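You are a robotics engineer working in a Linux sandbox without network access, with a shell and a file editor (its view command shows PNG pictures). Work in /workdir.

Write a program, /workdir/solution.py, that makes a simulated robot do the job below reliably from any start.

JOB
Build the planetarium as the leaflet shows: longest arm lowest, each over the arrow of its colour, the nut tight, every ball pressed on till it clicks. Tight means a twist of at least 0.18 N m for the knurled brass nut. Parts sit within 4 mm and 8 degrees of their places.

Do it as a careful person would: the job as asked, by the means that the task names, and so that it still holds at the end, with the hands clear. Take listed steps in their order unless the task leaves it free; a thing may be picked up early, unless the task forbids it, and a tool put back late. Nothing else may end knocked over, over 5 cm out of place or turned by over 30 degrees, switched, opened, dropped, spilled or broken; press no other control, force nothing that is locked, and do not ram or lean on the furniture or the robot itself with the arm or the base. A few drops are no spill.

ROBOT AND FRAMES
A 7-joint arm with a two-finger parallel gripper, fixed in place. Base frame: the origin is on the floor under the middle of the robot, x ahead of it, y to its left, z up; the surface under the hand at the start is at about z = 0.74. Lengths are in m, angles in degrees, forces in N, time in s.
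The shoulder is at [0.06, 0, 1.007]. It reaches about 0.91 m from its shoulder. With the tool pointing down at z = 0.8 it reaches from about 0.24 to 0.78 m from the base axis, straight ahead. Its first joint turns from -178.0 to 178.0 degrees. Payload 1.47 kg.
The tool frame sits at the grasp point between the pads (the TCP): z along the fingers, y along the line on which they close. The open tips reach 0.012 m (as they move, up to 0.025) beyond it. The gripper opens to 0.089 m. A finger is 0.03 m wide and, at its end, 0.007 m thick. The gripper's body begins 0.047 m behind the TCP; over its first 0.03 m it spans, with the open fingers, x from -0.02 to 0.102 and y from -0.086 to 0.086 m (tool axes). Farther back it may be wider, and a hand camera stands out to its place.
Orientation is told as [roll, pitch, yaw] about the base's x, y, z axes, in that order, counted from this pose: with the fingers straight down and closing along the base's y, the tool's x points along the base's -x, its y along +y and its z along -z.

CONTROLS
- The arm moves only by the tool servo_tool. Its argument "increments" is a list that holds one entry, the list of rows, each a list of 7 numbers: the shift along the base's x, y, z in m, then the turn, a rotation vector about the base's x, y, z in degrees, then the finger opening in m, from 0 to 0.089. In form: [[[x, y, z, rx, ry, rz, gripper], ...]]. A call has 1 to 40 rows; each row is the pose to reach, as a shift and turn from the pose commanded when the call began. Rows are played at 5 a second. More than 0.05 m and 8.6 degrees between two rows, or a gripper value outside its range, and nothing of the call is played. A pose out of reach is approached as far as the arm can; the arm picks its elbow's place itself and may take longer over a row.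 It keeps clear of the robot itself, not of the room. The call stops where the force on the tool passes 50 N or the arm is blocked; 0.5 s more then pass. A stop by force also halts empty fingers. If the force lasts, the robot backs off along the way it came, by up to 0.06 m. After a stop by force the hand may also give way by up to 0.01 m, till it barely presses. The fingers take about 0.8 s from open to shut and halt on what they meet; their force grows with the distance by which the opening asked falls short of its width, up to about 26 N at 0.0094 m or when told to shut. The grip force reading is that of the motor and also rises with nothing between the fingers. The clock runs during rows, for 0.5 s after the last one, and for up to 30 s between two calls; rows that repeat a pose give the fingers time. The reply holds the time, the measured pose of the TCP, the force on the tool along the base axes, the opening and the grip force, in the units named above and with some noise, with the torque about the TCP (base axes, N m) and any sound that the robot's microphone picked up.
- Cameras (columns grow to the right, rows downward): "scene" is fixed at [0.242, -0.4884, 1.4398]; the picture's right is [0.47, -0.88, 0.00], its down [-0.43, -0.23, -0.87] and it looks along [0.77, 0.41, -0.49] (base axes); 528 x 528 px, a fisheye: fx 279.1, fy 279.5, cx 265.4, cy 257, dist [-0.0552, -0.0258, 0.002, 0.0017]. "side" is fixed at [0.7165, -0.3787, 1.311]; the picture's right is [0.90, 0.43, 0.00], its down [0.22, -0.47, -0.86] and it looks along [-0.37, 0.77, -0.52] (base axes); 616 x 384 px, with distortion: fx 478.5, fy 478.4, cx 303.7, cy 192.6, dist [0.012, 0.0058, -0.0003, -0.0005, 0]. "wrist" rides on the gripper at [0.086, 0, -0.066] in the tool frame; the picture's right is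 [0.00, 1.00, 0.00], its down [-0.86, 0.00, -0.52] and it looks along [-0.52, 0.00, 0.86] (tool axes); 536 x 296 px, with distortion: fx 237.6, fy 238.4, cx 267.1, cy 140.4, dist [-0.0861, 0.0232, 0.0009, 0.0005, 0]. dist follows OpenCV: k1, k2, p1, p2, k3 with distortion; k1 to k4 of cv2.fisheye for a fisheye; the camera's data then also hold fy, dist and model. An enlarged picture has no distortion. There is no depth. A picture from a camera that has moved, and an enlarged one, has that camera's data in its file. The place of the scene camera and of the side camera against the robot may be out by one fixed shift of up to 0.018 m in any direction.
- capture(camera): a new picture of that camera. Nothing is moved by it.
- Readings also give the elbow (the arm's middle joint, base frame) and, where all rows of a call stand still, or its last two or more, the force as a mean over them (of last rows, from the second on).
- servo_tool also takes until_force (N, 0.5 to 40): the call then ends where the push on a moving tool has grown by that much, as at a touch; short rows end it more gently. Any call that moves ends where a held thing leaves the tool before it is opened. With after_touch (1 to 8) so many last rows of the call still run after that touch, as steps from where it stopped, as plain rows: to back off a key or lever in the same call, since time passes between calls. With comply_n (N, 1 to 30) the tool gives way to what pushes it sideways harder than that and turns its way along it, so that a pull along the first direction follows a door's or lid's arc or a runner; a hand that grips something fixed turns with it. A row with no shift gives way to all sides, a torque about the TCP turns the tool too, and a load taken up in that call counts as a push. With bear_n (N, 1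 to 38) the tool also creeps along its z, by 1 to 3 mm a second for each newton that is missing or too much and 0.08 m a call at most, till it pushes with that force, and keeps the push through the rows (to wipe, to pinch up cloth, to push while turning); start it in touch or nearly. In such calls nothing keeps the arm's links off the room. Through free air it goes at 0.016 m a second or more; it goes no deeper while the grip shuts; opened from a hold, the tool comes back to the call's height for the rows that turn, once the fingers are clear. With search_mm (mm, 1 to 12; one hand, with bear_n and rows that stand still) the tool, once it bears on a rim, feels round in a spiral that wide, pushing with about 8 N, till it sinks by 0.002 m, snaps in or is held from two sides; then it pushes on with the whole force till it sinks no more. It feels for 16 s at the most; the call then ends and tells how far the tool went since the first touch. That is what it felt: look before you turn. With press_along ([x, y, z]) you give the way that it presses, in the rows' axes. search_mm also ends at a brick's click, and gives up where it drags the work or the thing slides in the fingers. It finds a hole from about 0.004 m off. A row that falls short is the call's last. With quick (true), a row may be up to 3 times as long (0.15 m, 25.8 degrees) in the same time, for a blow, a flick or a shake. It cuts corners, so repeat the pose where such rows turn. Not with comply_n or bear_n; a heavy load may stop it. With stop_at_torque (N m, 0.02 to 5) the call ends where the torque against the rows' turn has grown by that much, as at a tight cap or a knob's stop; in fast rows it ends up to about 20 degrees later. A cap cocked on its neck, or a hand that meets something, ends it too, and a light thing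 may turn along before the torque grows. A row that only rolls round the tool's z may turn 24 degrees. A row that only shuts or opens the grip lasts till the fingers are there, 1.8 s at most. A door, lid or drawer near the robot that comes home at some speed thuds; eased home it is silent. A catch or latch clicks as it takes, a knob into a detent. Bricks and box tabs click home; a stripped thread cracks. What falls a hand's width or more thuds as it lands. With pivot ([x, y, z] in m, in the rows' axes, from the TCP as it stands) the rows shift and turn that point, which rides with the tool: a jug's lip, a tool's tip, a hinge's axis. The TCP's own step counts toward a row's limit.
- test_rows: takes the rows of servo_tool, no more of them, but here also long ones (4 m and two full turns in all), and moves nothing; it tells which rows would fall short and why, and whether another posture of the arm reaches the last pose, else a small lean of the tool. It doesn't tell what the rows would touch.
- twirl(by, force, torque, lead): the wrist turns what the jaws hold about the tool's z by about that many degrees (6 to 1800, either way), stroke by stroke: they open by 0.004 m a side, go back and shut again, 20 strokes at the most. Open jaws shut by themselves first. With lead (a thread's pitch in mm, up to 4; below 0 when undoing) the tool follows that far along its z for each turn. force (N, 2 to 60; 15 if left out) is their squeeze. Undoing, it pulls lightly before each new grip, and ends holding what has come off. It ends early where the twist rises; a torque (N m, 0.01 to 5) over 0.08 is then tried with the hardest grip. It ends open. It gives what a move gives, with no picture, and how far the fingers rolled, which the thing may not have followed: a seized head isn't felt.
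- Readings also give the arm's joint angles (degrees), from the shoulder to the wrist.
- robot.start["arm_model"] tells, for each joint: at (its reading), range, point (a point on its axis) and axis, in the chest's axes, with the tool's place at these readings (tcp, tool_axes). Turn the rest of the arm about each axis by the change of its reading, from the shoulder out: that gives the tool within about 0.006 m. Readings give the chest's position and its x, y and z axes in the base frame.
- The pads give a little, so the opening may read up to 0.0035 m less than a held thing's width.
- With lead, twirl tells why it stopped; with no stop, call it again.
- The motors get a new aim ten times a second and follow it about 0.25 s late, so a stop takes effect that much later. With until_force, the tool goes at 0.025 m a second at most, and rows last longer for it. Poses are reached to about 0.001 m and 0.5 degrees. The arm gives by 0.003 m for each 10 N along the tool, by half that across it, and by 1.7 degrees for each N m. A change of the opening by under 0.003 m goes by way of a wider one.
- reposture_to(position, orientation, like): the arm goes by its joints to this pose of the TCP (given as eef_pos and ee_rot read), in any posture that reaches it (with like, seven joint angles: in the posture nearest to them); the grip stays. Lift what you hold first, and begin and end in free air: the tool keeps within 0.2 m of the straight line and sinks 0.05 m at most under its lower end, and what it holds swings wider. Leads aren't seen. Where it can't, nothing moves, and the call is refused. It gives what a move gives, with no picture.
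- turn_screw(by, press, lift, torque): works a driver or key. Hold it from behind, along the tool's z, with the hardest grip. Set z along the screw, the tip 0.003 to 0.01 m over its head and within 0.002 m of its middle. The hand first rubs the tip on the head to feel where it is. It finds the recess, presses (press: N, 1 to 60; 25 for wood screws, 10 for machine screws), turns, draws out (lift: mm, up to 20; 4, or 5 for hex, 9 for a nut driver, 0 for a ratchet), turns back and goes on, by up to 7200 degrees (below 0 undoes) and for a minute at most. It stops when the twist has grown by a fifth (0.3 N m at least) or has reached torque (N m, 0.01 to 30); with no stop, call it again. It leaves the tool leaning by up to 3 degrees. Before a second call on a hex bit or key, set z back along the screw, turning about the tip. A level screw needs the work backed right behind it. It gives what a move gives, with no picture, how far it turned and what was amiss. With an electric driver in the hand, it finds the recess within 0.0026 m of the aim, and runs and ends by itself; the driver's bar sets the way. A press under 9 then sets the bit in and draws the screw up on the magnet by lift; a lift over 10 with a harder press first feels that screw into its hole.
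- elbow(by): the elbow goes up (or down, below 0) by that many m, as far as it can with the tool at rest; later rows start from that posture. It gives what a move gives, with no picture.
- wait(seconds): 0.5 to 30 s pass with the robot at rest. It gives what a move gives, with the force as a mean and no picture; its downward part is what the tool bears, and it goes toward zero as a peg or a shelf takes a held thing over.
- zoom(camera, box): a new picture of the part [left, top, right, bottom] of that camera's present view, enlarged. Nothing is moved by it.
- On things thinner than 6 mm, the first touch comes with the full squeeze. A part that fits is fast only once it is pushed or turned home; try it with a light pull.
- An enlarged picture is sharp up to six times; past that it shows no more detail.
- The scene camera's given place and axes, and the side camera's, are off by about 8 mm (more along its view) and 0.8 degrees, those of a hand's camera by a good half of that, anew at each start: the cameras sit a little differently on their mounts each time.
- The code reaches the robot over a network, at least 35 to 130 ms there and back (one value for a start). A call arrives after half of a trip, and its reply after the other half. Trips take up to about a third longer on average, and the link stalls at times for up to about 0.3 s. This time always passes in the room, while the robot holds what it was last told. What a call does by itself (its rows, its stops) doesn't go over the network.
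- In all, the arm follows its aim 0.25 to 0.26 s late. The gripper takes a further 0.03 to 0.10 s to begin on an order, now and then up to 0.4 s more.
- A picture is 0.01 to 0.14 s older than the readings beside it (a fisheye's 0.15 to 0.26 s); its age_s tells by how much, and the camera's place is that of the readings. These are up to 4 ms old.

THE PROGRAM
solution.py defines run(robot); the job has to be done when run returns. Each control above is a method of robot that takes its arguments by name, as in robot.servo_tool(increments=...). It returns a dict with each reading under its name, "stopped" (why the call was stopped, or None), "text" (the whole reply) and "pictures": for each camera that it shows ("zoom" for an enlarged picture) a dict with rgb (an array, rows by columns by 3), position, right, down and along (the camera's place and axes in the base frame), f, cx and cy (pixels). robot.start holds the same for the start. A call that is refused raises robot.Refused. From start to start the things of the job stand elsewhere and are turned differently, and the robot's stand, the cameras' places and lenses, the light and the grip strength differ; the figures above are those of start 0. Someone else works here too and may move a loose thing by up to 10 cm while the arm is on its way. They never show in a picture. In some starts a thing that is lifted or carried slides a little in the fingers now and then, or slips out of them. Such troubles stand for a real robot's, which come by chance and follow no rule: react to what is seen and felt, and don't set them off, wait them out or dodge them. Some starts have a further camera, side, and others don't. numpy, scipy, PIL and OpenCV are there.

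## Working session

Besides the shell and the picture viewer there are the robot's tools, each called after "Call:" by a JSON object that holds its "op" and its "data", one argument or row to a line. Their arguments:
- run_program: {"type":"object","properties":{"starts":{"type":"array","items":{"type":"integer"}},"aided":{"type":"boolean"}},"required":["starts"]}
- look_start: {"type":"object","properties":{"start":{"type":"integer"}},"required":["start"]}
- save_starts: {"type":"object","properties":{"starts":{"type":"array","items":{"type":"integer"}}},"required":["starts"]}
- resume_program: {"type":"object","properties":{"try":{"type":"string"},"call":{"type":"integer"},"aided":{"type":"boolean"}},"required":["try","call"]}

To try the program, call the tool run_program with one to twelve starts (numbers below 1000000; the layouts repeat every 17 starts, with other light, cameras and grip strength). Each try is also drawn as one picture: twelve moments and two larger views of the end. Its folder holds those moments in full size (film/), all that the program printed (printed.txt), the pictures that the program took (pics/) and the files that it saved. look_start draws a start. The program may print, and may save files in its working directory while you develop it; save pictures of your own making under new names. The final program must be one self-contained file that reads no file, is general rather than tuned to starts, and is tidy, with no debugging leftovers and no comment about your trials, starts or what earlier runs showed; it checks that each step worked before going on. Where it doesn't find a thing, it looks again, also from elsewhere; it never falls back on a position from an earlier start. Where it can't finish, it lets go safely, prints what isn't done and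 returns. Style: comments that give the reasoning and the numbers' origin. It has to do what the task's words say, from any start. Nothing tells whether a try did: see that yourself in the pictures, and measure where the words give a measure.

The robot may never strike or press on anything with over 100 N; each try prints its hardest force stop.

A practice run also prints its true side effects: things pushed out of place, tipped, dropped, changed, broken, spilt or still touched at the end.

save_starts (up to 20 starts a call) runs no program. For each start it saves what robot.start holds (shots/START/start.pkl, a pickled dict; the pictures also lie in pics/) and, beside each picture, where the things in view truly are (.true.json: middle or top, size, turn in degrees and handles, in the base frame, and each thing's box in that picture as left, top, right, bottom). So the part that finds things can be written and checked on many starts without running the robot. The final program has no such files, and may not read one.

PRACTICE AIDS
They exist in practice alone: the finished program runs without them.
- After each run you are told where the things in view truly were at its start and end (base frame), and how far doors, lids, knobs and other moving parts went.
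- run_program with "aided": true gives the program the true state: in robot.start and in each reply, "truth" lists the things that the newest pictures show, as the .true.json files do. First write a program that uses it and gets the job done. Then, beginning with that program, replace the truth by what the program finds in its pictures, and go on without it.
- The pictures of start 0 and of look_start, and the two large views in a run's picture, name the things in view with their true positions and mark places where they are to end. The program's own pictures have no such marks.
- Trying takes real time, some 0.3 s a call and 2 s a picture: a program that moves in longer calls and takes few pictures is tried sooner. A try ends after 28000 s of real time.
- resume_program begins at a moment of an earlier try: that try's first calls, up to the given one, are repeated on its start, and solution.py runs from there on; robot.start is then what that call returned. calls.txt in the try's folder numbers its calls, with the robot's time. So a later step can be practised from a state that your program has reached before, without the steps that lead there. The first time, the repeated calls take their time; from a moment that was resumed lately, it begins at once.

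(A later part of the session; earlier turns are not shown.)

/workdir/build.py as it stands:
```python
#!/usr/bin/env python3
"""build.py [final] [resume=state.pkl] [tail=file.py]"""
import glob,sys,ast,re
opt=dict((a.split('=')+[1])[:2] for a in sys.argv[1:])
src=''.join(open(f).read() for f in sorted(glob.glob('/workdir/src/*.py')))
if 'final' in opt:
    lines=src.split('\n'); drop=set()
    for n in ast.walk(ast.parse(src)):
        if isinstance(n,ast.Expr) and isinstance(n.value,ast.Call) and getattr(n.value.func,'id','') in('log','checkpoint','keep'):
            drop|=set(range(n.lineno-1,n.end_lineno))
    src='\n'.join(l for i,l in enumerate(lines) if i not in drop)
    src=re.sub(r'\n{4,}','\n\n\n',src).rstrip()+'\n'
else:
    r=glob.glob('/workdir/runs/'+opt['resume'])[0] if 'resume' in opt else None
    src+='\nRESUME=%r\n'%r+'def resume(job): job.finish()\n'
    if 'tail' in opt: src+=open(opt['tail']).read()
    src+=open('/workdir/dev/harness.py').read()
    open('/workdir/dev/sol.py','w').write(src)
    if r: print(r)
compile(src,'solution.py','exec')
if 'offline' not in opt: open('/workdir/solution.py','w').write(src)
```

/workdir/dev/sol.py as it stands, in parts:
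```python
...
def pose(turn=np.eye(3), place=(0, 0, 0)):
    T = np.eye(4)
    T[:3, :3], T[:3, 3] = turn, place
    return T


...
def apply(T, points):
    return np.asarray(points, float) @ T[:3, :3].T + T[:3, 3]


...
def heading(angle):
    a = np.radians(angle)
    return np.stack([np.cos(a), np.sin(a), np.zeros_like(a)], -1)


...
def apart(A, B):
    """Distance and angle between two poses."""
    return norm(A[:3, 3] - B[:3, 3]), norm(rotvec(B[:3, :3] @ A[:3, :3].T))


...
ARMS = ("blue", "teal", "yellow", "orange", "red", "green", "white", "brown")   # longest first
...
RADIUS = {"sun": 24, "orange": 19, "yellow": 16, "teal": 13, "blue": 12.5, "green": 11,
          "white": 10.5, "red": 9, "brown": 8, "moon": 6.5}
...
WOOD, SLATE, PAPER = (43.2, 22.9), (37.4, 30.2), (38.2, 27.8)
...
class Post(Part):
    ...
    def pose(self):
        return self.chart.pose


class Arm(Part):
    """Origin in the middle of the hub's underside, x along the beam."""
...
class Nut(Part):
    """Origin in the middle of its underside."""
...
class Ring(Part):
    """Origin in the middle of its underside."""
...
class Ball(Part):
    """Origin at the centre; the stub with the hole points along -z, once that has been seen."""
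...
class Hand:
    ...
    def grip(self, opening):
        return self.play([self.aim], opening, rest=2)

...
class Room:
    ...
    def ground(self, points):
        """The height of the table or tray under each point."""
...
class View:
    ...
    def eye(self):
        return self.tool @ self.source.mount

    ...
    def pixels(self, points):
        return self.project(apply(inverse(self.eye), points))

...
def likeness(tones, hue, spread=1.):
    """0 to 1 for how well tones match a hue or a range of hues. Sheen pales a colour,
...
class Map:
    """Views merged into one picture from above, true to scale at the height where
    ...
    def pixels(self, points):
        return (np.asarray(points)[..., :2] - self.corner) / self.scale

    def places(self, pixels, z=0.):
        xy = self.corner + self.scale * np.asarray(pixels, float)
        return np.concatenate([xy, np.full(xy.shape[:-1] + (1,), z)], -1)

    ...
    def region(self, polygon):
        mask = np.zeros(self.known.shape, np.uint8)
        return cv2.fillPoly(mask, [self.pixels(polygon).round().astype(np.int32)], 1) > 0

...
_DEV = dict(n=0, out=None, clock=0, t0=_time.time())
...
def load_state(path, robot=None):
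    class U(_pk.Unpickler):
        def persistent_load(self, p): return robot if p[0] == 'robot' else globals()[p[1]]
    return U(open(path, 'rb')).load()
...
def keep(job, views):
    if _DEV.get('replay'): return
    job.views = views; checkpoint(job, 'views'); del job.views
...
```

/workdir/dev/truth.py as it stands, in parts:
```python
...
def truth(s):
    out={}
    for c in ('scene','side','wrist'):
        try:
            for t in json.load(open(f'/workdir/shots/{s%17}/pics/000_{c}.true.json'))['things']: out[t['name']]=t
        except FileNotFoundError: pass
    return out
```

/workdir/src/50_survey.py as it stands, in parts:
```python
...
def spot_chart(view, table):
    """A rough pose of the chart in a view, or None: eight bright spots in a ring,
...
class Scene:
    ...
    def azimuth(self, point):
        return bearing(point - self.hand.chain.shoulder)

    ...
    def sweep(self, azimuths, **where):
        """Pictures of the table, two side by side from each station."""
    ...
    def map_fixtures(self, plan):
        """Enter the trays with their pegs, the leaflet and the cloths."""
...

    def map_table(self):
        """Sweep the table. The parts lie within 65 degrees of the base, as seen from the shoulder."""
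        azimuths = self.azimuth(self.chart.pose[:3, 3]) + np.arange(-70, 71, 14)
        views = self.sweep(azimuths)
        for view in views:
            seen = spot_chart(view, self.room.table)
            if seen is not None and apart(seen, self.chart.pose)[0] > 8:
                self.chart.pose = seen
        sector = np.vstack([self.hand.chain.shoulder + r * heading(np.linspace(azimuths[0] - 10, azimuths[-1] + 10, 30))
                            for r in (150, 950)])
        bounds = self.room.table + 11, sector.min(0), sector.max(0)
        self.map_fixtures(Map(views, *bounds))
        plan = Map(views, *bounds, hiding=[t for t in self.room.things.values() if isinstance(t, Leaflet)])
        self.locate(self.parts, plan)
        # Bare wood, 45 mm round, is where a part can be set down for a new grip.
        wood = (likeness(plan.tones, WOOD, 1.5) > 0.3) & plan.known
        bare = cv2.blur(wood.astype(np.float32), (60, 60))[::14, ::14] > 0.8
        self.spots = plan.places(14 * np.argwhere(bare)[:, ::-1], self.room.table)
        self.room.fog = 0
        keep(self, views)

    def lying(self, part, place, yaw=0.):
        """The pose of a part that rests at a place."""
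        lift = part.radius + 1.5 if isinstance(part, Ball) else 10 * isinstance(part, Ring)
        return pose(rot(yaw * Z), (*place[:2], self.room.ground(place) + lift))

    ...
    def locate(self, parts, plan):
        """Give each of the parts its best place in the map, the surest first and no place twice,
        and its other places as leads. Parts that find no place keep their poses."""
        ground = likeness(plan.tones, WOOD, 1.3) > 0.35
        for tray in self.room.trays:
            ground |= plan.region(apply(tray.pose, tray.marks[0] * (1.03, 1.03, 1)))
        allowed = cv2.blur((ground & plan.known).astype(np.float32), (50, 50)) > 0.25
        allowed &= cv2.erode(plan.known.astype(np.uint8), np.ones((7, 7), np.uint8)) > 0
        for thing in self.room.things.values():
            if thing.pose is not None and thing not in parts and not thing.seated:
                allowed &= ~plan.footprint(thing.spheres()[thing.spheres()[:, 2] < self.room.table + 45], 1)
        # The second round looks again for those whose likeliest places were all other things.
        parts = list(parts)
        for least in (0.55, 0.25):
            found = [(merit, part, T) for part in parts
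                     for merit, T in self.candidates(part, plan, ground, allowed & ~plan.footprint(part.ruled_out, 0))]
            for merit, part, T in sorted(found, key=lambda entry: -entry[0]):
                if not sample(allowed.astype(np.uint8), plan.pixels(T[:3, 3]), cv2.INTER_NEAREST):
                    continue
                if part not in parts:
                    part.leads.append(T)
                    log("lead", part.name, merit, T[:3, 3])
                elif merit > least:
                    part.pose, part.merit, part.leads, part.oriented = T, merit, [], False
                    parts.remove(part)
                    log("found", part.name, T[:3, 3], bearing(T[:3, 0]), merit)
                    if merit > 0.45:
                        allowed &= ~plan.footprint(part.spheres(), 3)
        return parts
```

```bash
cd /workdir && cat src/60_grasp.py src/70_job.py src/90_run.py
```

```text
# ------------------------------------------------------------------ choosing a grip

class Grasp:
    """A tool pose that takes a part where it is so wide, and what speaks against it."""

    def __init__(self, cost, tool, width):
        self.cost, self.tool, self.width, self.opening = cost, tool, width, OPEN


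def approach(tool, rise, back):
    """Poses on the way out from a tool pose: straight up, then back along the fingers."""
    path = [shifted(tool, h * Z) for h in np.linspace(0, rise, int(rise / 14) + 2)]
    return path + [shifted(path[-1], -d * tool[:3, 2]) for d in (back / 2, back) if back]


class Planner(Lookout):
    """Chooses grips and the poses in which parts are brought to their places."""

    def seat(self, part):
        """The part's pose in the finished model; for a round part, any turn about z will do."""
        if isinstance(part, Arm):
            return self.chart.pose @ pose(rot(part.arrow * Z), (COLLAR + HUB * part.level) * Z)
        if isinstance(part, Nut):
            return self.chart.pose @ pose(place=(COLLAR + HUB * len(ARMS)) * Z)
        if isinstance(part, Ring):
            return pose(place=self.seat(self.balls["yellow"])[:3, 3] - 3 * Z)
        carrier = self.carrier(part)
        T = carrier.pose if carrier.seated else self.seat(carrier)
        return pose(place=apply(T, carrier.pins[part.colour]) + part.depth * Z)

    def carrier(self, ball):
        return self.nut if ball.colour == "sun" else self.arms["green" if ball.colour == "moon" else ball.colour]

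    def rise(self, part):
        """How far over its seat a part is clear of what it goes on."""
        if isinstance(part, Arm):
            return POST_TOP - COLLAR - HUB * part.level
        return 20 if isinstance(part, Ring) else 8.5 if isinstance(part, Nut) else 6

    def pinch(self, cost, point, R, width, deep, asides=(0, 5, -5, 10, -10)):
        """Grips with the tool's axes R that have the point on the pads: deep mm from their
        tips, or less (down to 2.5) where the tips would come within 1.2 mm of the ground,
        and so many mm aside from their middle line. The best two are given."""
        reach = finger_reach(width)
        tips = np.array([(x, side * (width / 2 + y), 0) for x in np.linspace(-16, 16, 5)
                         for y in (0, 5, 10, 14) for side in (-1, 1)])
        found = []
        for aside in asides:
            points = point + (tips + (-aside, 0, deep)) @ R.T
            lack = max(0, (self.room.ground(points) + 1.2 - points[:, 2]).max()) / -R[2, 2]
            if deep - lack >= 2.5:
                found.append(Grasp(cost + abs(aside) / 10 + lack / deep,
                                   pose(R, point - R @ (aside, 0, reach - deep + lack)), width))
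        return sorted(found, key=lambda grasp: grasp.cost)[:2]

    def grasps(self, part):
        """The ways to take a part as it lies."""
        T, found = part.pose, []
        yaws = np.arange(0, 360, 15)
        if isinstance(part, Arm):
            along = bearing(T[:3, 0])
            # The beam's flat sides square the arm in the hand. With the camera over the hub,
            # 47 mm from it is where the post passes between the hand's body and the camera.
            for r in (47, 55, 39, 31, 70, 96):
                for flip, lean in ((0, 0), (0, 10), (0, -10), (0, 20), (0, -20), (180, 0), (180, 15), (180, -15)):
                    if r < part.length - 4:
                        found += self.pinch(abs(r - 47) / 20 + abs(lean) / 12 + flip / 120, apply(T, (r, 0, 6)),
                                            pointing_down(along + flip, lean), 10, 5, (0, 10, -10) if lean else (0,))[:1]
            for turn in (0, 20, -20, 180, 160, -160, 40, -40, 140, -140):
                for lean in (0, 15, -15, 30, -30, 40, -40):
                    found += self.pinch(1.2 + abs(lean) / 12 + abs(np.sin(np.radians(turn))) + (abs(turn) > 90) / 2,
                                        apply(T, (0, 0, 8)), pointing_down(along + turn, lean), 28, 6.5)
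        elif isinstance(part, Ball):
            stub = -T[:3, 2]
            if 10 < tilt_of(T) < 170:
                yaws = bearing(stub) + np.array([0, 8, -8, 180, 172, 188])
            for yaw in yaws:
                for lean in range(-40, 41, 10):
                    R = pointing_down(yaw, lean)
                    found += self.pinch(abs(lean) / 80 + 3 * abs(stub @ R[:, 1]), T[:3, 3], R,
                                        2 * part.radius, min(0.5 * part.radius + 3, 10))
        else:
            radius, height = part.top
            for yaw in yaws:
                for lean in (0, 15, -15, 30, -30, 40, -40):
                    found += self.pinch(abs(lean) / 12, apply(T, 0.6 * height * Z), pointing_down(yaw, lean),
                                        2 * radius, 6, (0, 5, -5, 10, -10) if lean else (0,))
        return found

    def rate(self, tools, width, rise, back, skip):
        """For tool poses at which the fingers close or open: a cost (infinite where it
        can't be done, there or on the approach) and the opening to use."""
        room, chain = self.room, self.hand.chain
        paths = [approach(tool, rise, back) for tool in tools]
        joints, ok = chain.solve([path[0] for path in paths] + [shifted(path[-1], 15 * Z) for path in paths])
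        joints, ok = joints[:len(tools)], ok.reshape(2, -1).all(0)
        costs, openings = np.full(len(tools), np.inf), np.zeros(len(tools))
        strain = chain.strain(joints)
        for i in np.nonzero(ok)[0]:
            path = paths[i]
            shut = room.clearance(path, width, skip, tips=12, horizon=12).min()
            if shut < 1.5 or room.arm_clearance(joints[i])[0] < 10:
                continue
            for spare in (7, 4):
                wide = min(width + 2 * spare, OPEN)
                least = min(shut, room.clearance(path, wide, skip, tips=12, horizon=12).min())
                cost = strain[i] + (12 - least) ** 2 / 25 + (7 - spare) / 6
                if least >= 1.5 and cost < costs[i]:
                    costs[i], openings[i] = cost, wide
                if least >= 12:
                    break
        return costs, openings

    def placings(self, part, grip, width):
        """(cost, seat, opening) of the best way to bring a part held like this to its seat."""
        seat = self.seat(part)
        seats = [seat] if isinstance(part, Arm) else [seat @ pose(rot(spin * Z)) for spin in range(0, 360, 15)]
        tools = [T @ inverse(grip) for T in seats]
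        lean = np.degrees(np.arcsin(np.clip(tools[0][2, 0], -1, 1)))
        if tools[0][2, 2] > -0.6 or (isinstance(part, Nut) and tools[0][2, 2] > -0.997):
            return np.inf, seat, OPEN
        costs, openings = self.rate(tools, width, self.rise(part) + 4, 24, [part.name])
        if isinstance(part, Ball):
            # The camera sees the stub under a ball only if the hand leans to its side.
            costs += max(0, lean + 20) / 8 + max(0, -30 - lean) / 15
        best = costs.argmin()
        return costs[best], seats[best], openings[best]

    def picks(self, part):
        """The grips that can be taken where the part lies, the best first."""
        options = self.grasps(part)
        for width in {grasp.width for grasp in options}:
            group = [grasp for grasp in options if grasp.width == width]
            costs, openings = self.rate([grasp.tool for grasp in group], width, 27, 0, [part.name])
            for grasp, cost, opening in zip(group, costs, openings):
                grasp.cost, grasp.opening = grasp.cost + cost, opening
        # The hand must also keep off the part's own riser and beam.
        rest = [name for name in self.room.things if name != part.name]
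        return sorted((grasp for grasp in options if np.isfinite(grasp.cost) and (
            not isinstance(part, Arm) or self.room.clearance(grasp.tool, grasp.opening, rest, tips=12)[0] > 2)),
            key=lambda grasp: grasp.cost)

    def plan(self, part, picks):
        """The cheapest grip that serves both to take the part and to seat it, and its cost."""
        best, known = (np.inf, None), {}
        for grasp in picks:
            if grasp.cost >= best[0]:
                break
            grip = inverse(grasp.tool) @ part.pose
            # Grips that differ only by a turn about a round part's axis are seated alike.
            key = id(grasp) if isinstance(part, Arm) else (*np.round(grip[:3, 2] * 12), round(grip[0, 3] / 4))
            if key not in known:
                known[key] = self.placings(part, grip, grasp.width)[0]
            if grasp.cost + known[key] < best[0]:
                best = grasp.cost + known[key], grasp
        return best


# ------------------------------------------------------------------ the job

class Job(Planner):

    def go(self, goal, opening=None, rest=2):
        if not self.room.travel(goal, opening, rest):
            raise Trouble("the hand did not get there")

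    def lower(self, goal, force):
        """Down until the goal is reached or the push has grown by force. How many mm are missing."""
        self.hand.line(goal, 5, until_force=force, rest=2)
        log("  lower", self.hand.pose[:3, 3] - goal[:3, 3], self.hand.force)
        return self.hand.pose[2, 3] - goal[2, 3]

    def back_off(self, height, opening=None):
        """Open the fingers, if asked, and go straight up."""
        if opening is not None:
            self.hand.grip(opening)
        return self.hand.play(paced(self.hand.aim, shifted(self.hand.aim, height * Z), 16))

    def take(self, part, grasp, view):
        hand = self.hand
        before = part.pose
        self.go(shifted(grasp.tool, 45 * Z), grasp.opening)
        if not self.confirm(part, [view, self.picture(part)], 2):
            raise Trouble("it is no longer there")
        tool = part.pose @ inverse(before) @ grasp.tool if isinstance(part, Arm) else shifted(grasp.tool, (part.pose - before)[:3, 3])
        tool[:3, :3] = swing(tool[:3, 2], grasp.tool[:3, 2]) @ tool[:3, :3]
        hand.line(shifted(tool, 22 * Z), 12, rest=2)
        hand.settle(shifted(tool, 22 * Z), 0.8)
        if self.lower(tool, 5) > 3:
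            self.back_off(45)
            raise Trouble("the fingers met something on the way down")
        hand.settle(tool, 0.5, 3)
        log("  at grasp", hand.pose[:3, 3] - tool[:3, 3], hand.force)
        hand.grip(max(grasp.width - 12, 0))
        log("  shut", hand.gap, hand.force)
        if not -4 < hand.gap - grasp.width < 2:
            self.back_off(45, grasp.opening)
            raise Trouble("the fingers did not close on it")
        grip = inverse(hand.pose) @ part.pose
        # The fingers have drawn it to their middle.
        grip[1, 3] = (inverse(tool) @ part.pose)[1, 3]
        self.hold(part, grip)
        self.width = grasp.width
        if not self.back_off(45):
            raise Trouble("it did not come up")

    def fetch(self, part):
        self.look_down_on(part.pose[:3, 3], [part.name])
        view = self.picture(part)
        self.confirm(part, [view], 4)
        cost, grasp = self.plan(part, self.picks(part))
        if grasp is None:
            raise Trouble("no grip")
        log("plan", part.name, cost, grasp.cost, grasp.width, grasp.opening, (inverse(grasp.tool) @ part.pose)[:3, 3], rotvec(pointing_down(0).T @ part.pose[:3, :3].T @ grasp.tool[:3, :3]))
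        self.take(part, grasp, view)

    def present(self, part, sigma):
        """Bring the held part over its seat and measure both. The tool pose that seats it, and the opening."""
        cost, seat, opening = self.placings(part, part.grip, self.width)
        if not np.isfinite(cost):
            raise Trouble("no way to seat it")
        rise = self.rise(part)
        self.go(approach(seat @ inverse(part.grip), rise + 4, 24)[-1], rest=3)
        self.measure_grip(part, sigma)
        self.measure_chart()
        tool = pose(self.seat(part)[:3, :3] if isinstance(part, Arm) else seat[:3, :3], self.seat(part)[:3, 3]) @ inverse(part.grip)
        self.hand.line(shifted(tool, (rise + 4) * Z), 8, rest=2)
        self.hand.settle(shifted(tool, (rise + 4) * Z), 0.3)
        log("  over seat", self.hand.pose[:3, 3] - tool[:3, 3], apart(self.hand.pose, tool)[1])
        return tool, opening

    def thread(self, arm):
        tool, opening = self.present(arm, (2, 0.5, 2, 1, 3, 1.5))
        missing = self.lower(shifted(tool, -2 * Z), 5) - 2
        if missing > 2:
            raise Trouble("it stuck on the post")
        self.unhold(arm)
        arm.pose, arm.seated = self.seat(arm), True
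        self.back_off(self.rise(arm) + 15, opening)

    def screw(self, nut):
        tool, opening = self.present(nut, (2, 0.5, 2, 1, 2, 0.01))
        self.lower(tool, 3)
        for _ in range(1):
            self.hand.note(self.hand.robot.twirl(by=1800, lead=1.25, torque=0.25))
            log("twirled", self.hand.pose[:3, 3] - tool[:3, 3], self.hand.gap, self.hand.force)

    def survey(self):
        for _ in range(3):
            self.find_chart()
            if self.calibrate():
                return self.map_table()
        raise Trouble("the camera could not be measured on the star chart")

    def finish(self):
        for arm in self.arms.values():
            if not arm.seated:
                self.fetch(arm)
                checkpoint(self, "held " + arm.name)
                self.thread(arm)
                checkpoint(self, arm.name)
        self.fetch(self.nut)
        checkpoint(self, "held nut")
        self.screw(self.nut)


def run(robot):
    job = Job(robot)
    job.survey()
    checkpoint(job, "survey")
    job.finish()
```

```bash
cd /workdir && cat dev/harness.py dev/det.py dev/maps.py dev/truth.py dev/balls.py dev/show.py dev/plan0.py dev/mont.py dev/tail.py; ls runs; ls runs/014* | head -40
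```

```text
# ====================== dev harness (never in the final build)
import pickle as _pk, time as _time, os as _os, traceback as _tb, sys as _sys, io as _io
np.set_printoptions(precision=2, suppress=True, linewidth=200)
_DEV = dict(n=0, out=None, clock=0, t0=_time.time())
def log(*a):
    f = _DEV['out'] or _sys.stdout
    print('[%d %.0fs]' % (_DEV['n'], _DEV['clock']), *[round(float(x), 2) if isinstance(x, (float, np.floating)) else x for x in a], file=f, flush=True)
class _P(_pk.Pickler):
    def persistent_id(self, o):
        if isinstance(o, _Proxy): return ('robot',)
        if isinstance(o, type) and globals().get(o.__name__) is o and o.__module__ == _P.__module__: return ('cls', o.__name__)
    def reducer_override(self, o):
        if isinstance(o, Part) or (type(o).__module__ == _P.__module__ and not isinstance(o, type) and not callable(o)):
            return (_mk_new(), (type(o),), o.__dict__)
        return NotImplemented
def _mk_new():
    import copyreg
    return copyreg._reconstructor if False else object.__new__
def load_state(path, robot=None):
    class U(_pk.Unpickler):
        def persistent_load(self, p): return robot if p[0] == 'robot' else globals()[p[1]]
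    return U(open(path, 'rb')).load()
def checkpoint(job, name):
    if _DEV.get('replay'): return
    with open('state_%04d_%s.pkl' % (_DEV['n'], name.replace(' ', '_')), 'wb') as f: _P(f).dump(job)
def keep(job, views):
    if _DEV.get('replay'): return
    job.views = views; checkpoint(job, 'views'); del job.views
class _Proxy:
    def __init__(s, robot):
        s._r = robot; s.start = robot.start; s.Refused = robot.Refused; s._f = open('log.pkl', 'wb'); s._w('start', {}, robot.start)
    def _w(s, name, k, d):
        if isinstance(d, dict) and 'pictures' in d:
            d = dict(d, pictures={c: dict(p, rgb=cv2.imencode('.png', p['rgb'], [cv2.IMWRITE_PNG_COMPRESSION, 1])[1]) for c, p in d['pictures'].items()})
        _pk.dump((_DEV['n'], name, k, d), s._f); s._f.flush()
    def __getattr__(s, name):
        if name.startswith('_'): raise AttributeError(name)
        def call(**k):
            try: d = getattr(s._r, name)(**k)
            except s.Refused as e:
                log('REFUSED', name, e); s._w(name, k, str(e)); raise
            _DEV['n'] += 1; _DEV['clock'] = d.get('clock', _DEV['clock']); s._w(name, k, d)
            if 'eef_pos' in d:
                extra = [l for l in d['text'].split('\n') if l.split(':')[0] not in ('clock','eef_pos','ee_rot','force','mean force','ft_torque','finger_gap','grip_force','joint angles','elbow','chest position','chest axes',"joints allow a turn about the tool's z of")]
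                if extra: log('  <%s>' % name, ' '.join(extra)[:330])
            return d
        return call
def read_log(path):
    f = open(path, 'rb')
    while True:
        try: n, name, k, d = _pk.load(f)
        except EOFError: return
        if isinstance(d, dict):
            for p in d.get('pictures', {}).values(): p['rgb'] = cv2.imdecode(p['rgb'], 1)
        yield n, name, k, d
class Replay(_Proxy):
    class Refused(Exception): pass
    class End(BaseException): pass
    def __init__(s, folder, after=0):
        s._it = read_log(folder + '/log.pkl'); n, _, _, s.start = next(s._it); _DEV['replay'] = True
        while n < after: n = next(s._it)[0]
        _DEV['n'] = n; s._peek = None
    def __getattr__(s, name):
        if name.startswith('_'): raise AttributeError(name)
        def call(**k):
            while True:
                item = s._peek or next(s._it, None); s._peek = None
                if item is None: raise s.End()
                n, nm, _, d = item
                if nm == name: break
                if name == 'test_rows': s._peek = item; return dict(text='', stopped=None)
                if name != 'zoom' and nm == 'zoom': log('replay: no', name, 'here'); s._peek = item; return s._last
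                log('replay: skipping', nm, 'for', name)
                if isinstance(d, dict) and 'eef_pos' in d: s._last = d
            _DEV['n'] = n
            if isinstance(d, str): raise s.Refused(d)
            if 'eef_pos' in d: s._last = d; _DEV['clock'] = d['clock']
            return d
        return call
_plain_run = run
def run(robot):
    _DEV['out'] = open('out.txt', 'w')
    if RESUME: _DEV['n'] = int(_os.path.basename(RESUME).split('_')[1])
    p = _Proxy(robot)
    try:
        if RESUME: resume(load_state(RESUME, p))
        else: _plain_run(p)
    except Exception:
        log(_tb.format_exc()); print(_tb.format_exc()[-700:])
    log('end; real', _time.time() - _DEV['t0'])
from maps import *
from truth import truth
import sol,sys,time
for s in map(int,sys.argv[1:]):
    L=[]; sol.log=lambda *a:L.append(a)
    sc=scene_of(s); t=time.time(); sc.map_fixtures(map_of(sc)); t1=time.time()-t
    m=map_of(sc,[sc.room.things['leaflet']]); sc.locate(sc.parts,m); T=truth(s); im=rgb_of(m)
    print(s,'%.1f %.1fs'%(t1,time.time()-t),end=' ')
    alt={p.name:[round(float(a[2]),2) for a in L if isinstance(a[0],str) and a[0]=='lead' and a[1]==p.name] for p in sc.parts}; out=[]
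    for p in sc.parts:
        t=T.get(p.name.replace(' arm',' planet arm').replace('ring','flat planet ring'))
        if p.pose is None: out.append('MISSING %s'%p.name); continue
        c=apply(p.pose,((p.length-9)/2,10*(p.colour=='green'),0)) if isinstance(p,Arm) else p.pose[:3,3]
        e=norm(c[:2]-1000*np.array(t['centre'][:2])) if t else 0
        if e>3 or p.merit<.6 or max(alt[p.name]+[0])>p.merit-.15: out.append('%s%s e%.0f %.2f%s'%(p.name[:3],p.name.partition(' ')[2][:1].upper(),e,p.merit,alt[p.name][:1] or ''))
        u=m.pixels(p.pose[:3,3]).round().astype(int); cv2.circle(im,tuple(map(int,u)),int(p.top[0]/m.scale+4),(255,0,255),1)
    im=im[::-1].copy()
    for p in sc.parts:
        if p.pose is not None: u=m.pixels(p.pose[:3,3]).round().astype(int); cv2.putText(im,p.name[:6],(int(u[0])+12,int(len(im)-u[1])-8),0,.4,(0,255,255),1)
    cv2.imwrite(f'../v/det{s}.png',im); print('  ',' | '.join(out))
from sol import *
import glob
def scene_of(s):
    sc=load_state(sorted(glob.glob(f'/workdir/runs/*_start{s}/state*views*'))[-1])
    sc.arms={c:Arm(c) for c in ARMS}; sc.balls={c:Ball(c) for c in RADIUS}; sc.nut,sc.ring=Nut(),Ring()
    sc.parts = [*sc.arms.values(), sc.nut, *sc.balls.values(), sc.ring]
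    sc.room.things = {thing.name: thing for thing in [sc.chart, sc.post] + sc.parts}; sc.room.trays=[]
    return sc
def map_of(sc,hiding=()):
    pts=np.vstack([sc.hand.chain.shoulder+r*heading(sc.azimuth(sc.chart.pose[:3,3])+np.arange(-80,81,5.)) for r in (150,950)])
    return Map(sc.views,sc.room.table+11,pts.min(0),pts.max(0),hiding)
def rgb_of(m):
    t=m.tones; tot=np.exp(t[...,2]/8)/100
    return np.clip(np.dstack([t[...,1]*tot,(100-t[...,0]-t[...,1])*tot,t[...,0]*tot]),0,255).astype(np.uint8)
import json,numpy as np
def truth(s):
    out={}
    for c in ('scene','side','wrist'):
        try:
            for t in json.load(open(f'/workdir/shots/{s%17}/pics/000_{c}.true.json'))['things']: out[t['name']]=t
        except FileNotFoundError: pass
    return out
from sol import *
import sol,sys,glob,pickle,os
from mont import mont
def job_of(s):
    j=load_state(glob.glob(f'/workdir/runs/015_start{s}/state*balls*')[0]); return j
def truths(s):
    f=f'/tmp/tr{s}.pkl'
    if not os.path.exists(f):
        T={}
        for n,name,k,d in read_log(f'/workdir/runs/015_start{s}/log.pkl'):
            if isinstance(d,dict) and 'truth' in d:
                tr=d['truth']
                for t in (tr['things'] if isinstance(tr,dict) and 'things' in tr else tr): T[t['name']]=t
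        pickle.dump(T,open(f,'wb'))
    return pickle.load(open(f,'rb'))
def crop(v,c,r,size=130):
    u=v.pixels(c); k=v.f/norm(c-v.eye[:3,3])*(r+7)*2/size
    M=np.array([[k,0,u[0]-k*size/2],[0,k,u[1]-k*size/2]])
    im=cv2.warpAffine(v.rgb,M,(size,size),flags=cv2.INTER_AREA|cv2.WARP_INVERSE_MAP)[...,::-1]
    return np.ascontiguousarray((255*(im/255.)**.8).astype(np.uint8)),M
if __name__=='__main__':
    ims=[]
    for s in map(int,sys.argv[1:]):
        j=job_of(s); T=truths(s)
        for name,views in j.data.items():
            p=j.room.things[name]; t=T.get(name)
            for i in range(4):
                im=crop(views[i],apply(p.pose,p.top[1]/2*Z),p.top[0])[0] if i<len(views) else np.zeros((130,130,3),np.uint8)
                if i==0: cv2.putText(im,'%d %s %s'%(s,name[:6],t['tilt'] if t else '?'),(2,11),0,.4,(0,255,255),1)
                ims.append(im)
    mont(ims,12,'/workdir/v/a.png')
"""show.py RUN STATEGLOB method [args] : replay from a state and draw every edge fit"""
from sol import *
import sol,sys,glob
from mont import mont
ims=[]
_me=sol.match_edges
def draw(part,view,C,others=(),lab=''):
    im=view.rgb[...,::-1].copy(); im=(255*(im/255.)**.8).astype(np.uint8)
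    pts,n=view.outline(part,C); seen=apply(C,pts); uv=view.project(seen)
    clear=sample(view.depths(others),uv,cv2.INTER_NEAREST)>seen[:,2]+3
    for (u,v),c in list(zip(uv,clear))[::2]: im[int(round(v)),int(round(u))]=(255,0,255) if c else (255,255,0)
    cv2.putText(im,lab,(3,14),0,.5,(0,255,255),1); return im
def me(part,views,placed,sigma,slack,others=()):
    x,sh=_me(part,views,placed,sigma,slack,others)
    if FILT(part): ims.append(draw(part,views[-1],placed(x,views[-1]),others,'%d %s %.2f'%(sol._DEV['n'],part.name,sh)))
    return x,sh
FILT=lambda part:True
sol.match_edges=me
def replay(run,state):
    folder=glob.glob(f'/workdir/runs/{run}')[0]; f=sorted(glob.glob(f'{folder}/state_*{state}*'))[0]
    return load_state(f,Replay(folder,int(f.split('state_')[1][:4])))
def save(cols=3,scale=1): mont(ims,cols,'/workdir/v/a.png',scale)
from maps import *
import sol,sys,time
L=sol.log
for s in map(int,sys.argv[1:]):
    sol.log=lambda *a:None
    sc=scene_of(s); sc.__class__=Job; sc.map_fixtures(map_of(sc)); m=map_of(sc,[sc.room.things['leaflet']]); sc.locate(sc.parts,m); sol.log=L
    for p in sc.parts:
        if p.pose is None: print(p.name,'missing'); p.pose=sc.seat(p); p.seated=True; continue
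        t=time.time(); ps=sc.picks(p); t1=time.time()-t; c,g=sc.plan(p,ps)
        print('%-14s r%.0f picks %d %.1fs %.1fs cost %.1f'%(p.name,norm((p.pose[:3,3]-sc.hand.chain.shoulder)[:2]),len(ps),t1,time.time()-t,c),*(() if g is None else (round(g.cost,1),g.width,g.opening,(inverse(g.tool)@p.pose)[:3,3],'lean %.0f'%np.degrees(np.arcsin(g.tool[2,0])))))
        p.pose=sc.seat(p); p.seated=True
import sys,cv2,glob,numpy as np
def mont(ims,cols,out,scale=1):
    H=max(i.shape[0] for i in ims); W=max(i.shape[1] for i in ims)
    ims=[cv2.copyMakeBorder(i,0,H-i.shape[0],0,W-i.shape[1],cv2.BORDER_CONSTANT) for i in ims]
    while len(ims)%cols: ims.append(np.zeros_like(ims[0]))
    m=np.vstack([np.hstack(ims[i:i+cols]) for i in range(0,len(ims),cols)])
    if scale!=1: m=cv2.resize(m,None,fx=scale,fy=scale,interpolation=cv2.INTER_AREA if scale<1 else cv2.INTER_CUBIC)
    cv2.imwrite(out,m)
if __name__=='__main__':
    run=sorted(glob.glob(f'/workdir/runs/{sys.argv[1]}*'))[-1]; cols=int(sys.argv[2]); ims=[]
    fs=sorted(glob.glob(run+'/pics/*.png'),key=lambda f:int(f.split('/')[-1].split('_')[0])); gain=1; scale=1
    for a in sys.argv[3:]:
        if a[0]=='g': gain=float(a[1:]); continue
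        if a[0]=='s': scale=float(a[1:]); continue
        lo,hi=(a.split('-')*2)[:2]
        for f in fs:
            n=int(f.split('/')[-1].split('_')[0])
            if int(lo)<=n<=int(hi):
                im=cv2.imread(f)
                if gain!=1: im=(255*(im/255.)**(1/gain)).astype(np.uint8)
                cv2.putText(im,str(n),(3,14),0,.5,(0,255,255),1); ims.append(im)
    mont(ims,cols,'/workdir/v/a.png',scale)
def run(robot):
    job=Job(robot); job.survey(); checkpoint(job,'survey')
    data={}
    for ball in sorted([b for b in list(job.balls.values())+[job.nut] if b.pose is not None],key=lambda b:job.azimuth(b.pose[:3,3])):
        try: job.look_down_on(ball.pose[:3,3],[ball.name])
        except Trouble as e: log(ball.name,e); continue
        views=[job.picture(ball)]; job.confirm(ball,views,4); done=[]
        for k in range(3 if isinstance(ball,Ball) else 1):
            opts=[(extra/80+abs(lean+14)/40+sum(max(0,110-abs(wrap(yaw-d)))/15 for d in done),190+extra,yaw,lean,up) for yaw in np.arange(0,360,15) for lean,up in ((-14,-10),(-30,6),(-4,-10)) for extra in (0,70,150)]
            yaw=job.vantage(ball.pose[:3,3],ball.top[0]+5,opts,[ball.name])
            if yaw is None: break
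            done.append(yaw); views.append(job.picture(ball,6))
        log(ball.name,done,job.confirm(ball,views,3,3))
        data[ball.name]=views
    job.data=data; checkpoint(job,'balls')
002_start1
003_start16
004_start8
005_start8
006_start8
007_start8
008_start8
009_start10
010_start25
010_start30
011_start42
011_start47
012_start17
012_start18
012_start19
012_start20
012_start21
012_start22
012_start23
012_start24
012_start26
013_start17
013_start18
013_start23
014_start23
015_start19
015_start20
015_start21
015_start22
015_start24
015_start25
015_start27
calls.txt
film
film.png
log.pkl
out.txt
pics
printed.txt
solution.py
```

View /workdir/start0/pics/000_scene.png

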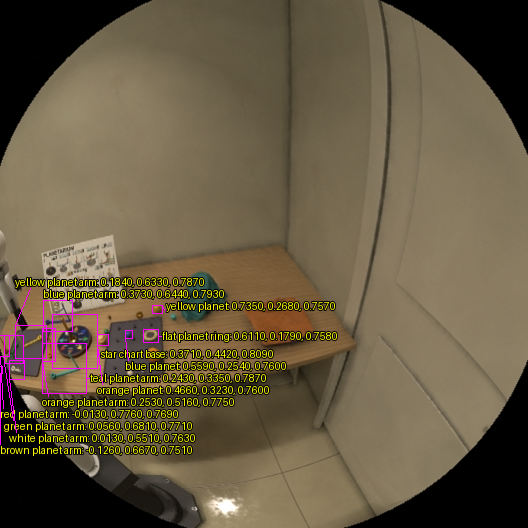

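```bash
cd /workdir && ls runs/013_start18 | tr '\n' ' '; tail -25 runs/013_start18/out.txt | cut -c1-260; tail -3 runs/013_start18/calls.txt; cat runs/014_start23/out.txt | cut -c1-300 | tail -20
```

```text
calls.txt film film.png log.pkl out.txt pics printed.txt solution.py state_0085_survey.pkl state_0085_views.pkl state_0100_held_blue_arm.pkl state_0114_blue_arm.pkl state_0128_held_teal_arm.pkl state_0143_teal_arm.pkl state_0155_held_yellow_arm.pkl state_0170_yellow_arm.pkl state_0181_held_orange_arm.pkl state_0195_orange_arm.pkl state_0207_held_red_arm.pkl state_0222_red_arm.pkl state_0235_held_green_arm.pkl state_0245_green_arm.pkl state_0259_held_white_arm.pkl state_0274_white_arm.pkl state_0287_held_brown_arm.pkl state_0302_brown_arm.pkl [285 413s]   lower [-0.32  0.18  0.52] [ 0.01  0.54 -0.36]
[285 413s]   at grasp [-0.32  0.18  0.52] [ 0.01  0.54 -0.36]
[286 414s]   shut 9.8 [ 0.03 -0.15 -0.18]
[289 421s]   reposture [ 37.6  -8.3   1.2 128.2   7.9  46.3 -25.5] 1.4
[291 423s] grip brown arm 0.97 [-41.54   0.06  21.34] [-0.16  0.05  1.01] [ 0.07  4.57 -0.  ] 9.8
[292 423s] chart 1.0 [407.6  289.   740.17] [ 0.04 -0.    0.  ] [-0.    0.    0.02]
[299 431s]   over seat [-0.09 -0.18 25.22] 0.22
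[300 434s]   lower [ 0.11 -0.18  1.62] [-1.02 -2.11  2.93]
[304 441s]   reposture [23.4 53.3 -0.9 38.9 -0.1 75.8  3.1] 0.9
[307 442s] confirm nut 0.47 [750.88 291.68 740.3 ] [-0.81 -0.28  0.01] [-0.    0.01 -0.  ]
[307 442s] Traceback (most recent call last):
  File "solution.py", line 1663, in run
    else: _plain_run(p)
          ~~~~~~~~~~^^^
  File "solution.py", line 1572, in run
    job.finish()
    ~~~~~~~~~~^^
  File "solution.py", line 1563, in finish
    self.fetch(self.nut)
    ~~~~~~~~~~^^^^^^^^^^
  File "solution.py", line 1514, in fetch
    raise Trouble("no grip")
<run_path>.Trouble: no grip

[307 442s] end; real 557.44
305 442.5 s servo_tool
306 442.6 s zoom
307 442.7 s zoom
[119 168s] step 1 [ 0.3  0.  -1. ] [-0.07  0.07  0.1 ] [-2.99 -1.27  0.7 ]
[120 169s] step 2 [ 0.3  0.  -1.7] [-0.07  0.07  0.1 ] [-3.07 -1.55  1.02]
[121 170s] step 3 [ 0.2  0.2 -2.4] [-0.07  0.07  0.1 ] [-2.84 -1.41  1.22]
[122 172s] step 4 [ 0.2  0.  -3.5] [-0.07  0.07  0.1 ] [-2.64 -1.25  0.53]
[123 173s] step 5 [ 0.3  0.1 -4.7] [0. 0. 0.] [-0.6  -0.28 -0.02]
[124 175s] step 6 [ 0.4  0.3 -6. ] [-0.07 -0.07  0.  ] [-0.03 -0.18 -0.2 ]
[125 179s]   <servo_tool> stopped in row 20: the force on the tool changed by as much as was asked; the commanded pose now lies on the row's line, as far along as the tool got
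[125 179s] comply [  0.2   0.1 -78.8] [ 0.07 -0.07 -0.  ] [ 0.  -0.5  2.3]
[126 179s] end; real 208.33
```

```bash
cd /workdir/dev && python3 ../build.py offline && timeout 500 python3 plan0.py 18 2>&1 | tail -22
```

```text
blue arm       r480 picks 87 1.4s 2.3s cost 2.4 0.0 10 24.0 [47.    0.   25.87] lean 0
teal arm       r415 picks 85 1.3s 1.4s cost 0.1 0.1 10 24.0 [47.    0.01 26.2 ] lean 0
yellow arm     r581 picks 103 1.7s 1.7s cost 0.0 0.0 10 24.0 [47.    0.   25.86] lean 0
orange arm     r679 picks 98 1.2s 1.3s cost 0.1 0.1 10 24.0 [47.   0.  26.1] lean 0
red arm        r765 picks 46 0.5s 0.6s cost 0.9 0.5 10 24.0 [47.   -0.   26.42] lean 0
green arm      r676 picks 66 0.8s 0.8s cost 0.0 0.0 10 24.0 [47.01  0.   25.81] lean 0
white arm      r515 picks 55 0.5s 0.5s cost 0.2 0.2 10 24.0 [47.    0.   25.94] lean 0
brown arm      r741 picks 28 0.5s 1.1s cost 4.1 3.9 10 24.0 [41.18  0.   17.09] lean -20
nut            r751 picks 51 1.2s 1.2s cost inf
sun            r422 picks 339 3.3s 3.9s cost 0.3 0.3 48 62.0 [-0.    0.   12.92] lean -20
orange planet  r749 picks 127 1.3s 2.0s cost 0.3 0.3 38 52.0 [-0.    0.   14.08] lean -20
yellow planet  r520 picks 388 2.2s 2.8s cost 0.3 0.3 32 46.0 [-0.    0.   14.55] lean -20
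teal planet    r491 picks 306 2.9s 4.2s cost 0.5 0.3 26 40.0 [ 0.    0.   15.81] lean -20
blue planet    r581 picks 99 2.1s 2.4s cost 1.2 0.9 25.0 39.0 [ 0.    0.   16.68] lean -20
green planet   r707 picks 234 2.0s 5.0s cost 1.4 0.5 22 36.0 [ 0.    0.   18.95] lean -20
white planet   r609 picks 216 2.4s 4.9s cost 1.4 0.6 21.0 35.0 [ 0.    0.   19.43] lean -20
red planet     r637 picks 98 2.4s 7.0s cost 3.4 1.7 18 32.0 [ 5.    0.   19.21] lean -20
brown planet   r685 picks 33 1.7s 4.6s cost 6.9 5.0 16 30.0 [-0.    0.   22.09] lean -20
moon           r618 picks 205 2.7s 6.4s cost 4.9 1.5 13.0 27.0 [10.    0.   19.99] lean -20
ring missing
```

```bash
cd /workdir && python3 - <<'EOF'
import re
p='src/50_survey.py'; s=open(p).read()
old=s[s.index("    def map_table(self):"):s.index("    def lying(self")]
new='''    def merge(self, views):
        """A map of what the views show of the table, within the arm's reach."""
        shoulder = self.hand.chain.shoulder
        middles = [self.azimuth(view.eye[:3, 3]) for view in views]
        sector = np.vstack([shoulder + r * heading(np.linspace(min(middles) - 20, max(middles) + 20, 30))
                            for r in (150, 950)])
        tall = [thing for thing in self.room.things.values() if thing.seated or isinstance(thing, Leaflet)]
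        return Map(views, self.room.table + 11, sector.min(0), sector.max(0), tall)

    def whole_table(self):
        """The parts lie within 65 degrees of the base, as seen from the shoulder."""
        return self.azimuth(self.chart.pose[:3, 3]) + np.arange(-70, 71, 14)

    def map_table(self):
        views = self.sweep(self.whole_table())
        for view in views:
            seen = spot_chart(view, self.room.table)
            if seen is not None and apart(seen, self.chart.pose)[0] > 8:
                self.chart.pose = seen
        self.map_fixtures(self.merge(views))
        plan = self.merge(views)
        self.locate(self.parts, plan)
        # Level ground, 45 mm round, is where a part can be set down for a new grip.
        level = (likeness(plan.tones, WOOD, 1.5) > 0.3) & plan.known
        level = cv2.blur(level.astype(np.float32), (60, 60)) > 0.8
        for tray in self.room.trays:
            level &= ~plan.region(apply(tray.pose, tray.marks[0] * (*(1 + 40 / tray.half), 1)))
            level |= plan.region(apply(tray.pose, tray.marks[0] * (*(1 - 45 / tray.half), 1)))
        self.spots = plan.places(14 * np.argwhere(level[::14, ::14])[:, ::-1])
        self.spots[:, 2] = self.room.ground(self.spots)
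        self.room.fog = 0
        keep(self, views)

'''
s=s.replace(old,new)
s=s.replace('''            if thing.pose is not None and thing not in parts and not thing.seated:
                allowed''','''            if thing.pose is not None and thing not in parts and not (thing.seated or isinstance(thing, Tray)):
                allowed''')
open(p,'w').write(s)
EOF
cat > dev/maps.py <<'EOF'
from sol import *
import glob
def fresh(sc):
    sc.__class__=Job
    sc.arms={c:Arm(c) for c in ARMS}; sc.balls={c:Ball(c) for c in RADIUS}; sc.nut,sc.ring=Nut(),Ring()
    sc.parts = [*sc.arms.values(), sc.nut, *sc.balls.values(), sc.ring]
    sc.room.things = {thing.name: thing for thing in [sc.chart, sc.post] + sc.parts}; sc.room.trays=[]
    return sc
def scene_of(s):
    return fresh(load_state(sorted(glob.glob(f'/workdir/runs/*_start{s}/state*views*'))[-1]))
def mapped(s):
    sc=scene_of(s); sc.sweep=lambda *a,**k:sc.views; _DEV['replay']=True; sc.map_table(); del sc.sweep; return sc
from sol import _DEV
def rgb_of(m):
    t=m.tones; tot=np.exp(t[...,2]/8)/100
    return np.clip(np.dstack([t[...,1]*tot,(100-t[...,0]-t[...,1])*tot,t[...,0]*tot]),0,255).astype(np.uint8)
EOF
python3 - <<'EOF'
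p='/workdir/dev/det.py'; s=open(p).read()
s=s.replace("sc=scene_of(s); t=time.time(); sc.map_fixtures(map_of(sc)); t1=time.time()-t\n    m=map_of(sc,[sc.room.things['leaflet']]); sc.locate(sc.parts,m); T=truth(s); im=rgb_of(m)\n    print(s,'%.1f %.1fs'%(t1,time.time()-t),end=' ')",
"t=time.time(); sc=mapped(s); print(s,'%.0fs'%(time.time()-t),end=' '); m=sc.merge(sc.views); T=truth(s); im=rgb_of(m)\n    for u in m.pixels(sc.spots).astype(int): im[u[1]:u[1]+2,u[0]:u[0]+2]=(0,255,0)")
open(p,'w').write(s)
p='/workdir/dev/plan0.py'; s=open(p).read()
s=s.replace("sc=scene_of(s); sc.__class__=Job; sc.map_fixtures(map_of(sc)); m=map_of(sc,[sc.room.things['leaflet']]); sc.locate(sc.parts,m); sol.log=L","sc=mapped(s); sol.log=L")
open(p,'w').write(s)
EOF
python3 build.py offline && cd dev && (python3 det.py 17 18 19 20 21 > /tmp/a.txt & python3 det.py 22 23 24 25 27 > /tmp/b.txt; wait; cat /tmp/a.txt /tmp/b.txt)
```

```text
17 19s    oraA e378 0.45[0.29] | broA e406 0.71[0.69] | whiP e0 0.54[0.29]
18 18s    oraP e2 0.40[0.32]
19 16s    oraA e0 0.53 | broA e0 0.66[0.63] | moo e0 0.59[0.58]
20 16s    oraP e2 0.53[0.34] | moo e0 0.61[0.58]
21 20s    nut e0 0.41[0.29] | oraP e1 0.57 | moo e0 0.85[0.71]
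22 20s    bluA e1 0.55 | broA e1 0.41 | oraP e2 0.50 | yelP e3 0.74 | moo e0 0.56[0.46]
23 21s    oraP e5 0.48[0.26] | moo e0 0.59[0.54]
24 18s    broA e10 0.39 | oraP e1 0.42[0.31] | yelP e1 0.57 | whiP e0 0.58[0.52] | moo e0 0.61[0.58]
25 21s    oraP e2 0.52[0.34]
27 19s    whiP e0 0.48[0.41]
```

View /workdir/v/det17.png

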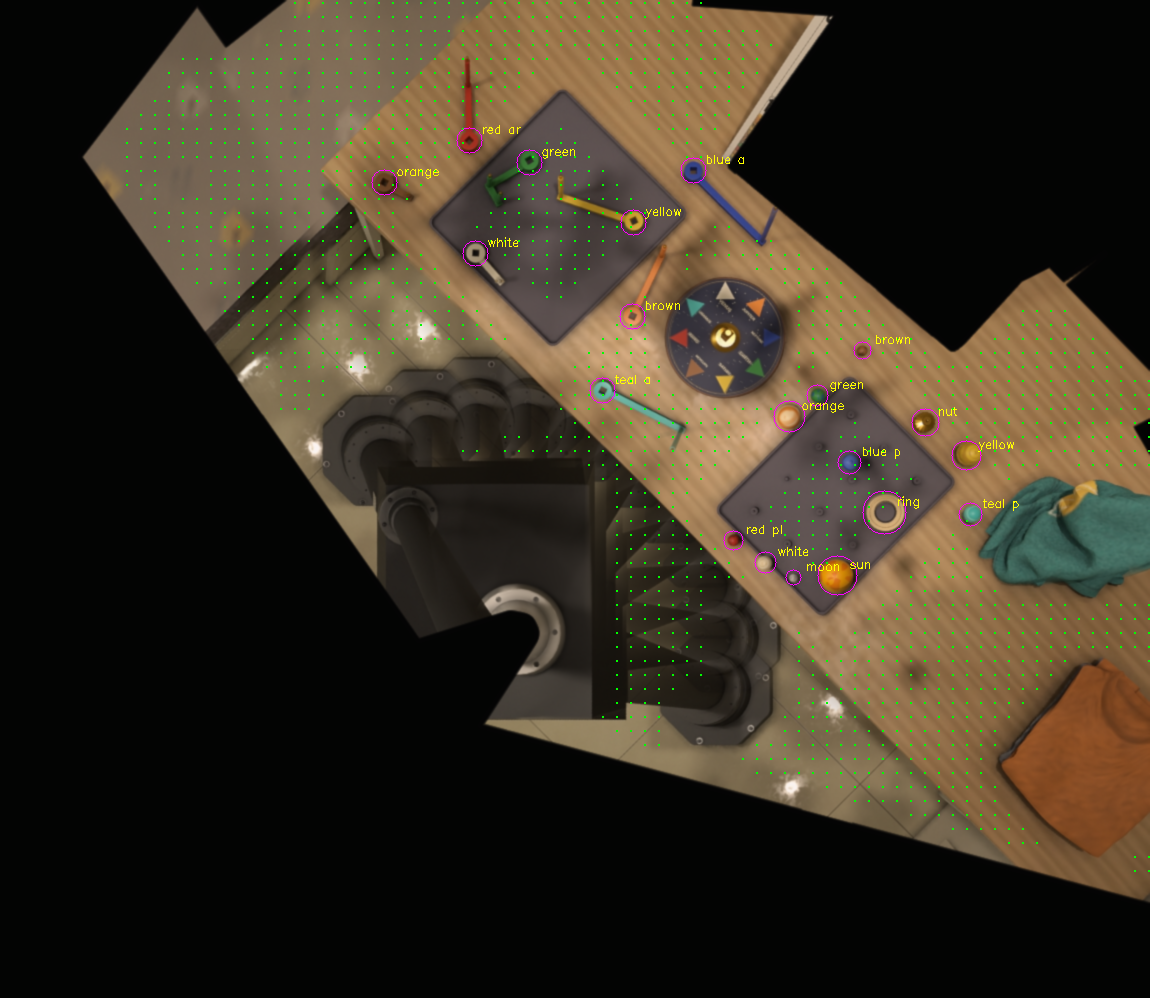

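```bash
cd /workdir/dev && cat > t.py <<'EOF'
from maps import *
import sol,sys
L=[]; sol.log=lambda *a:L.append(a)
for s,names in ((17,('orange arm','brown arm')),(24,('brown arm','orange planet')),(22,('brown arm','blue arm')),(21,('nut',))):
    L.clear(); sc=mapped(s); print(s)
    for a in L:
        if isinstance(a[0],str) and 'cand' in a[0] and a[1] in names: print('  ',a[1],a[2].round(),np.round(a[3:],2))
EOF
python3 t.py; grep -h confirm ../runs/013_start*/out.txt | cut -c1-60 | awk '{print $4,$6}' | tr '\n' ';'
```

```text
17
   orange arm [232. 475. 740.] [0.98 0.41 0.86]
   orange arm [-140.  674.  740.] [0.57 0.36 0.35]
   brown arm [232. 475. 740.] [0.89 0.56 0.9 ]
   brown arm [-140.  674.  741.] [0.94 0.51 0.84]
   orange arm [-140.  674.  740.] [0.57 0.36 0.35]
   orange arm [ 790. -199.  740.] [0.25 0.22 0.48]
   orange arm [269. 561. 740.] [0.41 0.2  0.62]
   orange arm [ 795. -195.  740.] [0.21 0.17 0.48]
24
   brown arm [197. 764. 740.] [0.33 0.47 0.79]
   brown arm [322. 163. 740.] [0.75 0.37 0.88]
   brown arm [277. 401. 747.] [0.78 0.31 0.78]
   brown arm [382.  94. 740.] [0.39 0.29 0.87]
   orange planet [529. 109. 767.] [0.68 0.41 1.  ]
   orange planet [674. 333. 761.] [0.44 0.39 1.  ]
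   orange planet [375. 101. 761.] [0.31 0.34 1.  ]
   orange planet [335. 163. 761.] [0.35 0.34 1.  ]
   brown arm [197. 764. 740.] [0.33 0.47 0.79]
   brown arm [671. 332. 741.] [0.25 0.23 0.4 ]
   orange planet [674. 333. 761.] [0.44 0.39 1.  ]
   orange planet [377.  95. 761.] [0.26 0.35 1.  ]
   orange planet [344. 160. 761.] [0.25 0.31 1.  ]
   orange planet [204. 762. 761.] [0.35 0.28 1.  ]
22
   blue arm [254. 386. 746.] [0.77 0.39 0.75]
   brown arm [293. 248. 741.] [0.82 0.52 0.85]
   blue arm [254. 386. 746.] [0.77 0.39 0.75]
   brown arm [-32. 522. 741.] [0.81 0.21 0.65]
   brown arm [ 930. -442.  741.] [0.22 0.2  0.7 ]
21
   nut [194. 362. 740.] [0.53 0.76 1.  ]
   nut [244. 588. 746.] [0.6  0.67 1.  ]
   nut [500.  37. 747.] [0.93 0.61 1.  ]
   nut [507.  32. 746.] [0.43 0.38 1.  ]
   nut [240. 228. 740.] [0.44 0.18 1.  ]
   nut [174. 674. 746.] [0.39 0.16 1.  ]
   nut [861. 165. 740.] [0.56 0.16 1.  ]
blue 0.93;blue 0.95;teal 0.96;teal 0.98;yellow 0.92;yellow 0.95;orange 0.97;orange 0.98;blue 0.95;blue 0.98;teal 0.91;teal 0.92;yellow 0.97;yellow 0.98;orange 0.87;orange 0.89;red 0.99;red 0.96;green 0.97;green 0.97;white 0.78;white 0.84;brown 0.85;brown 0.82;nut [750.88;blue 0.97;blue 0.97;teal 0.91;teal 0.93;
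```

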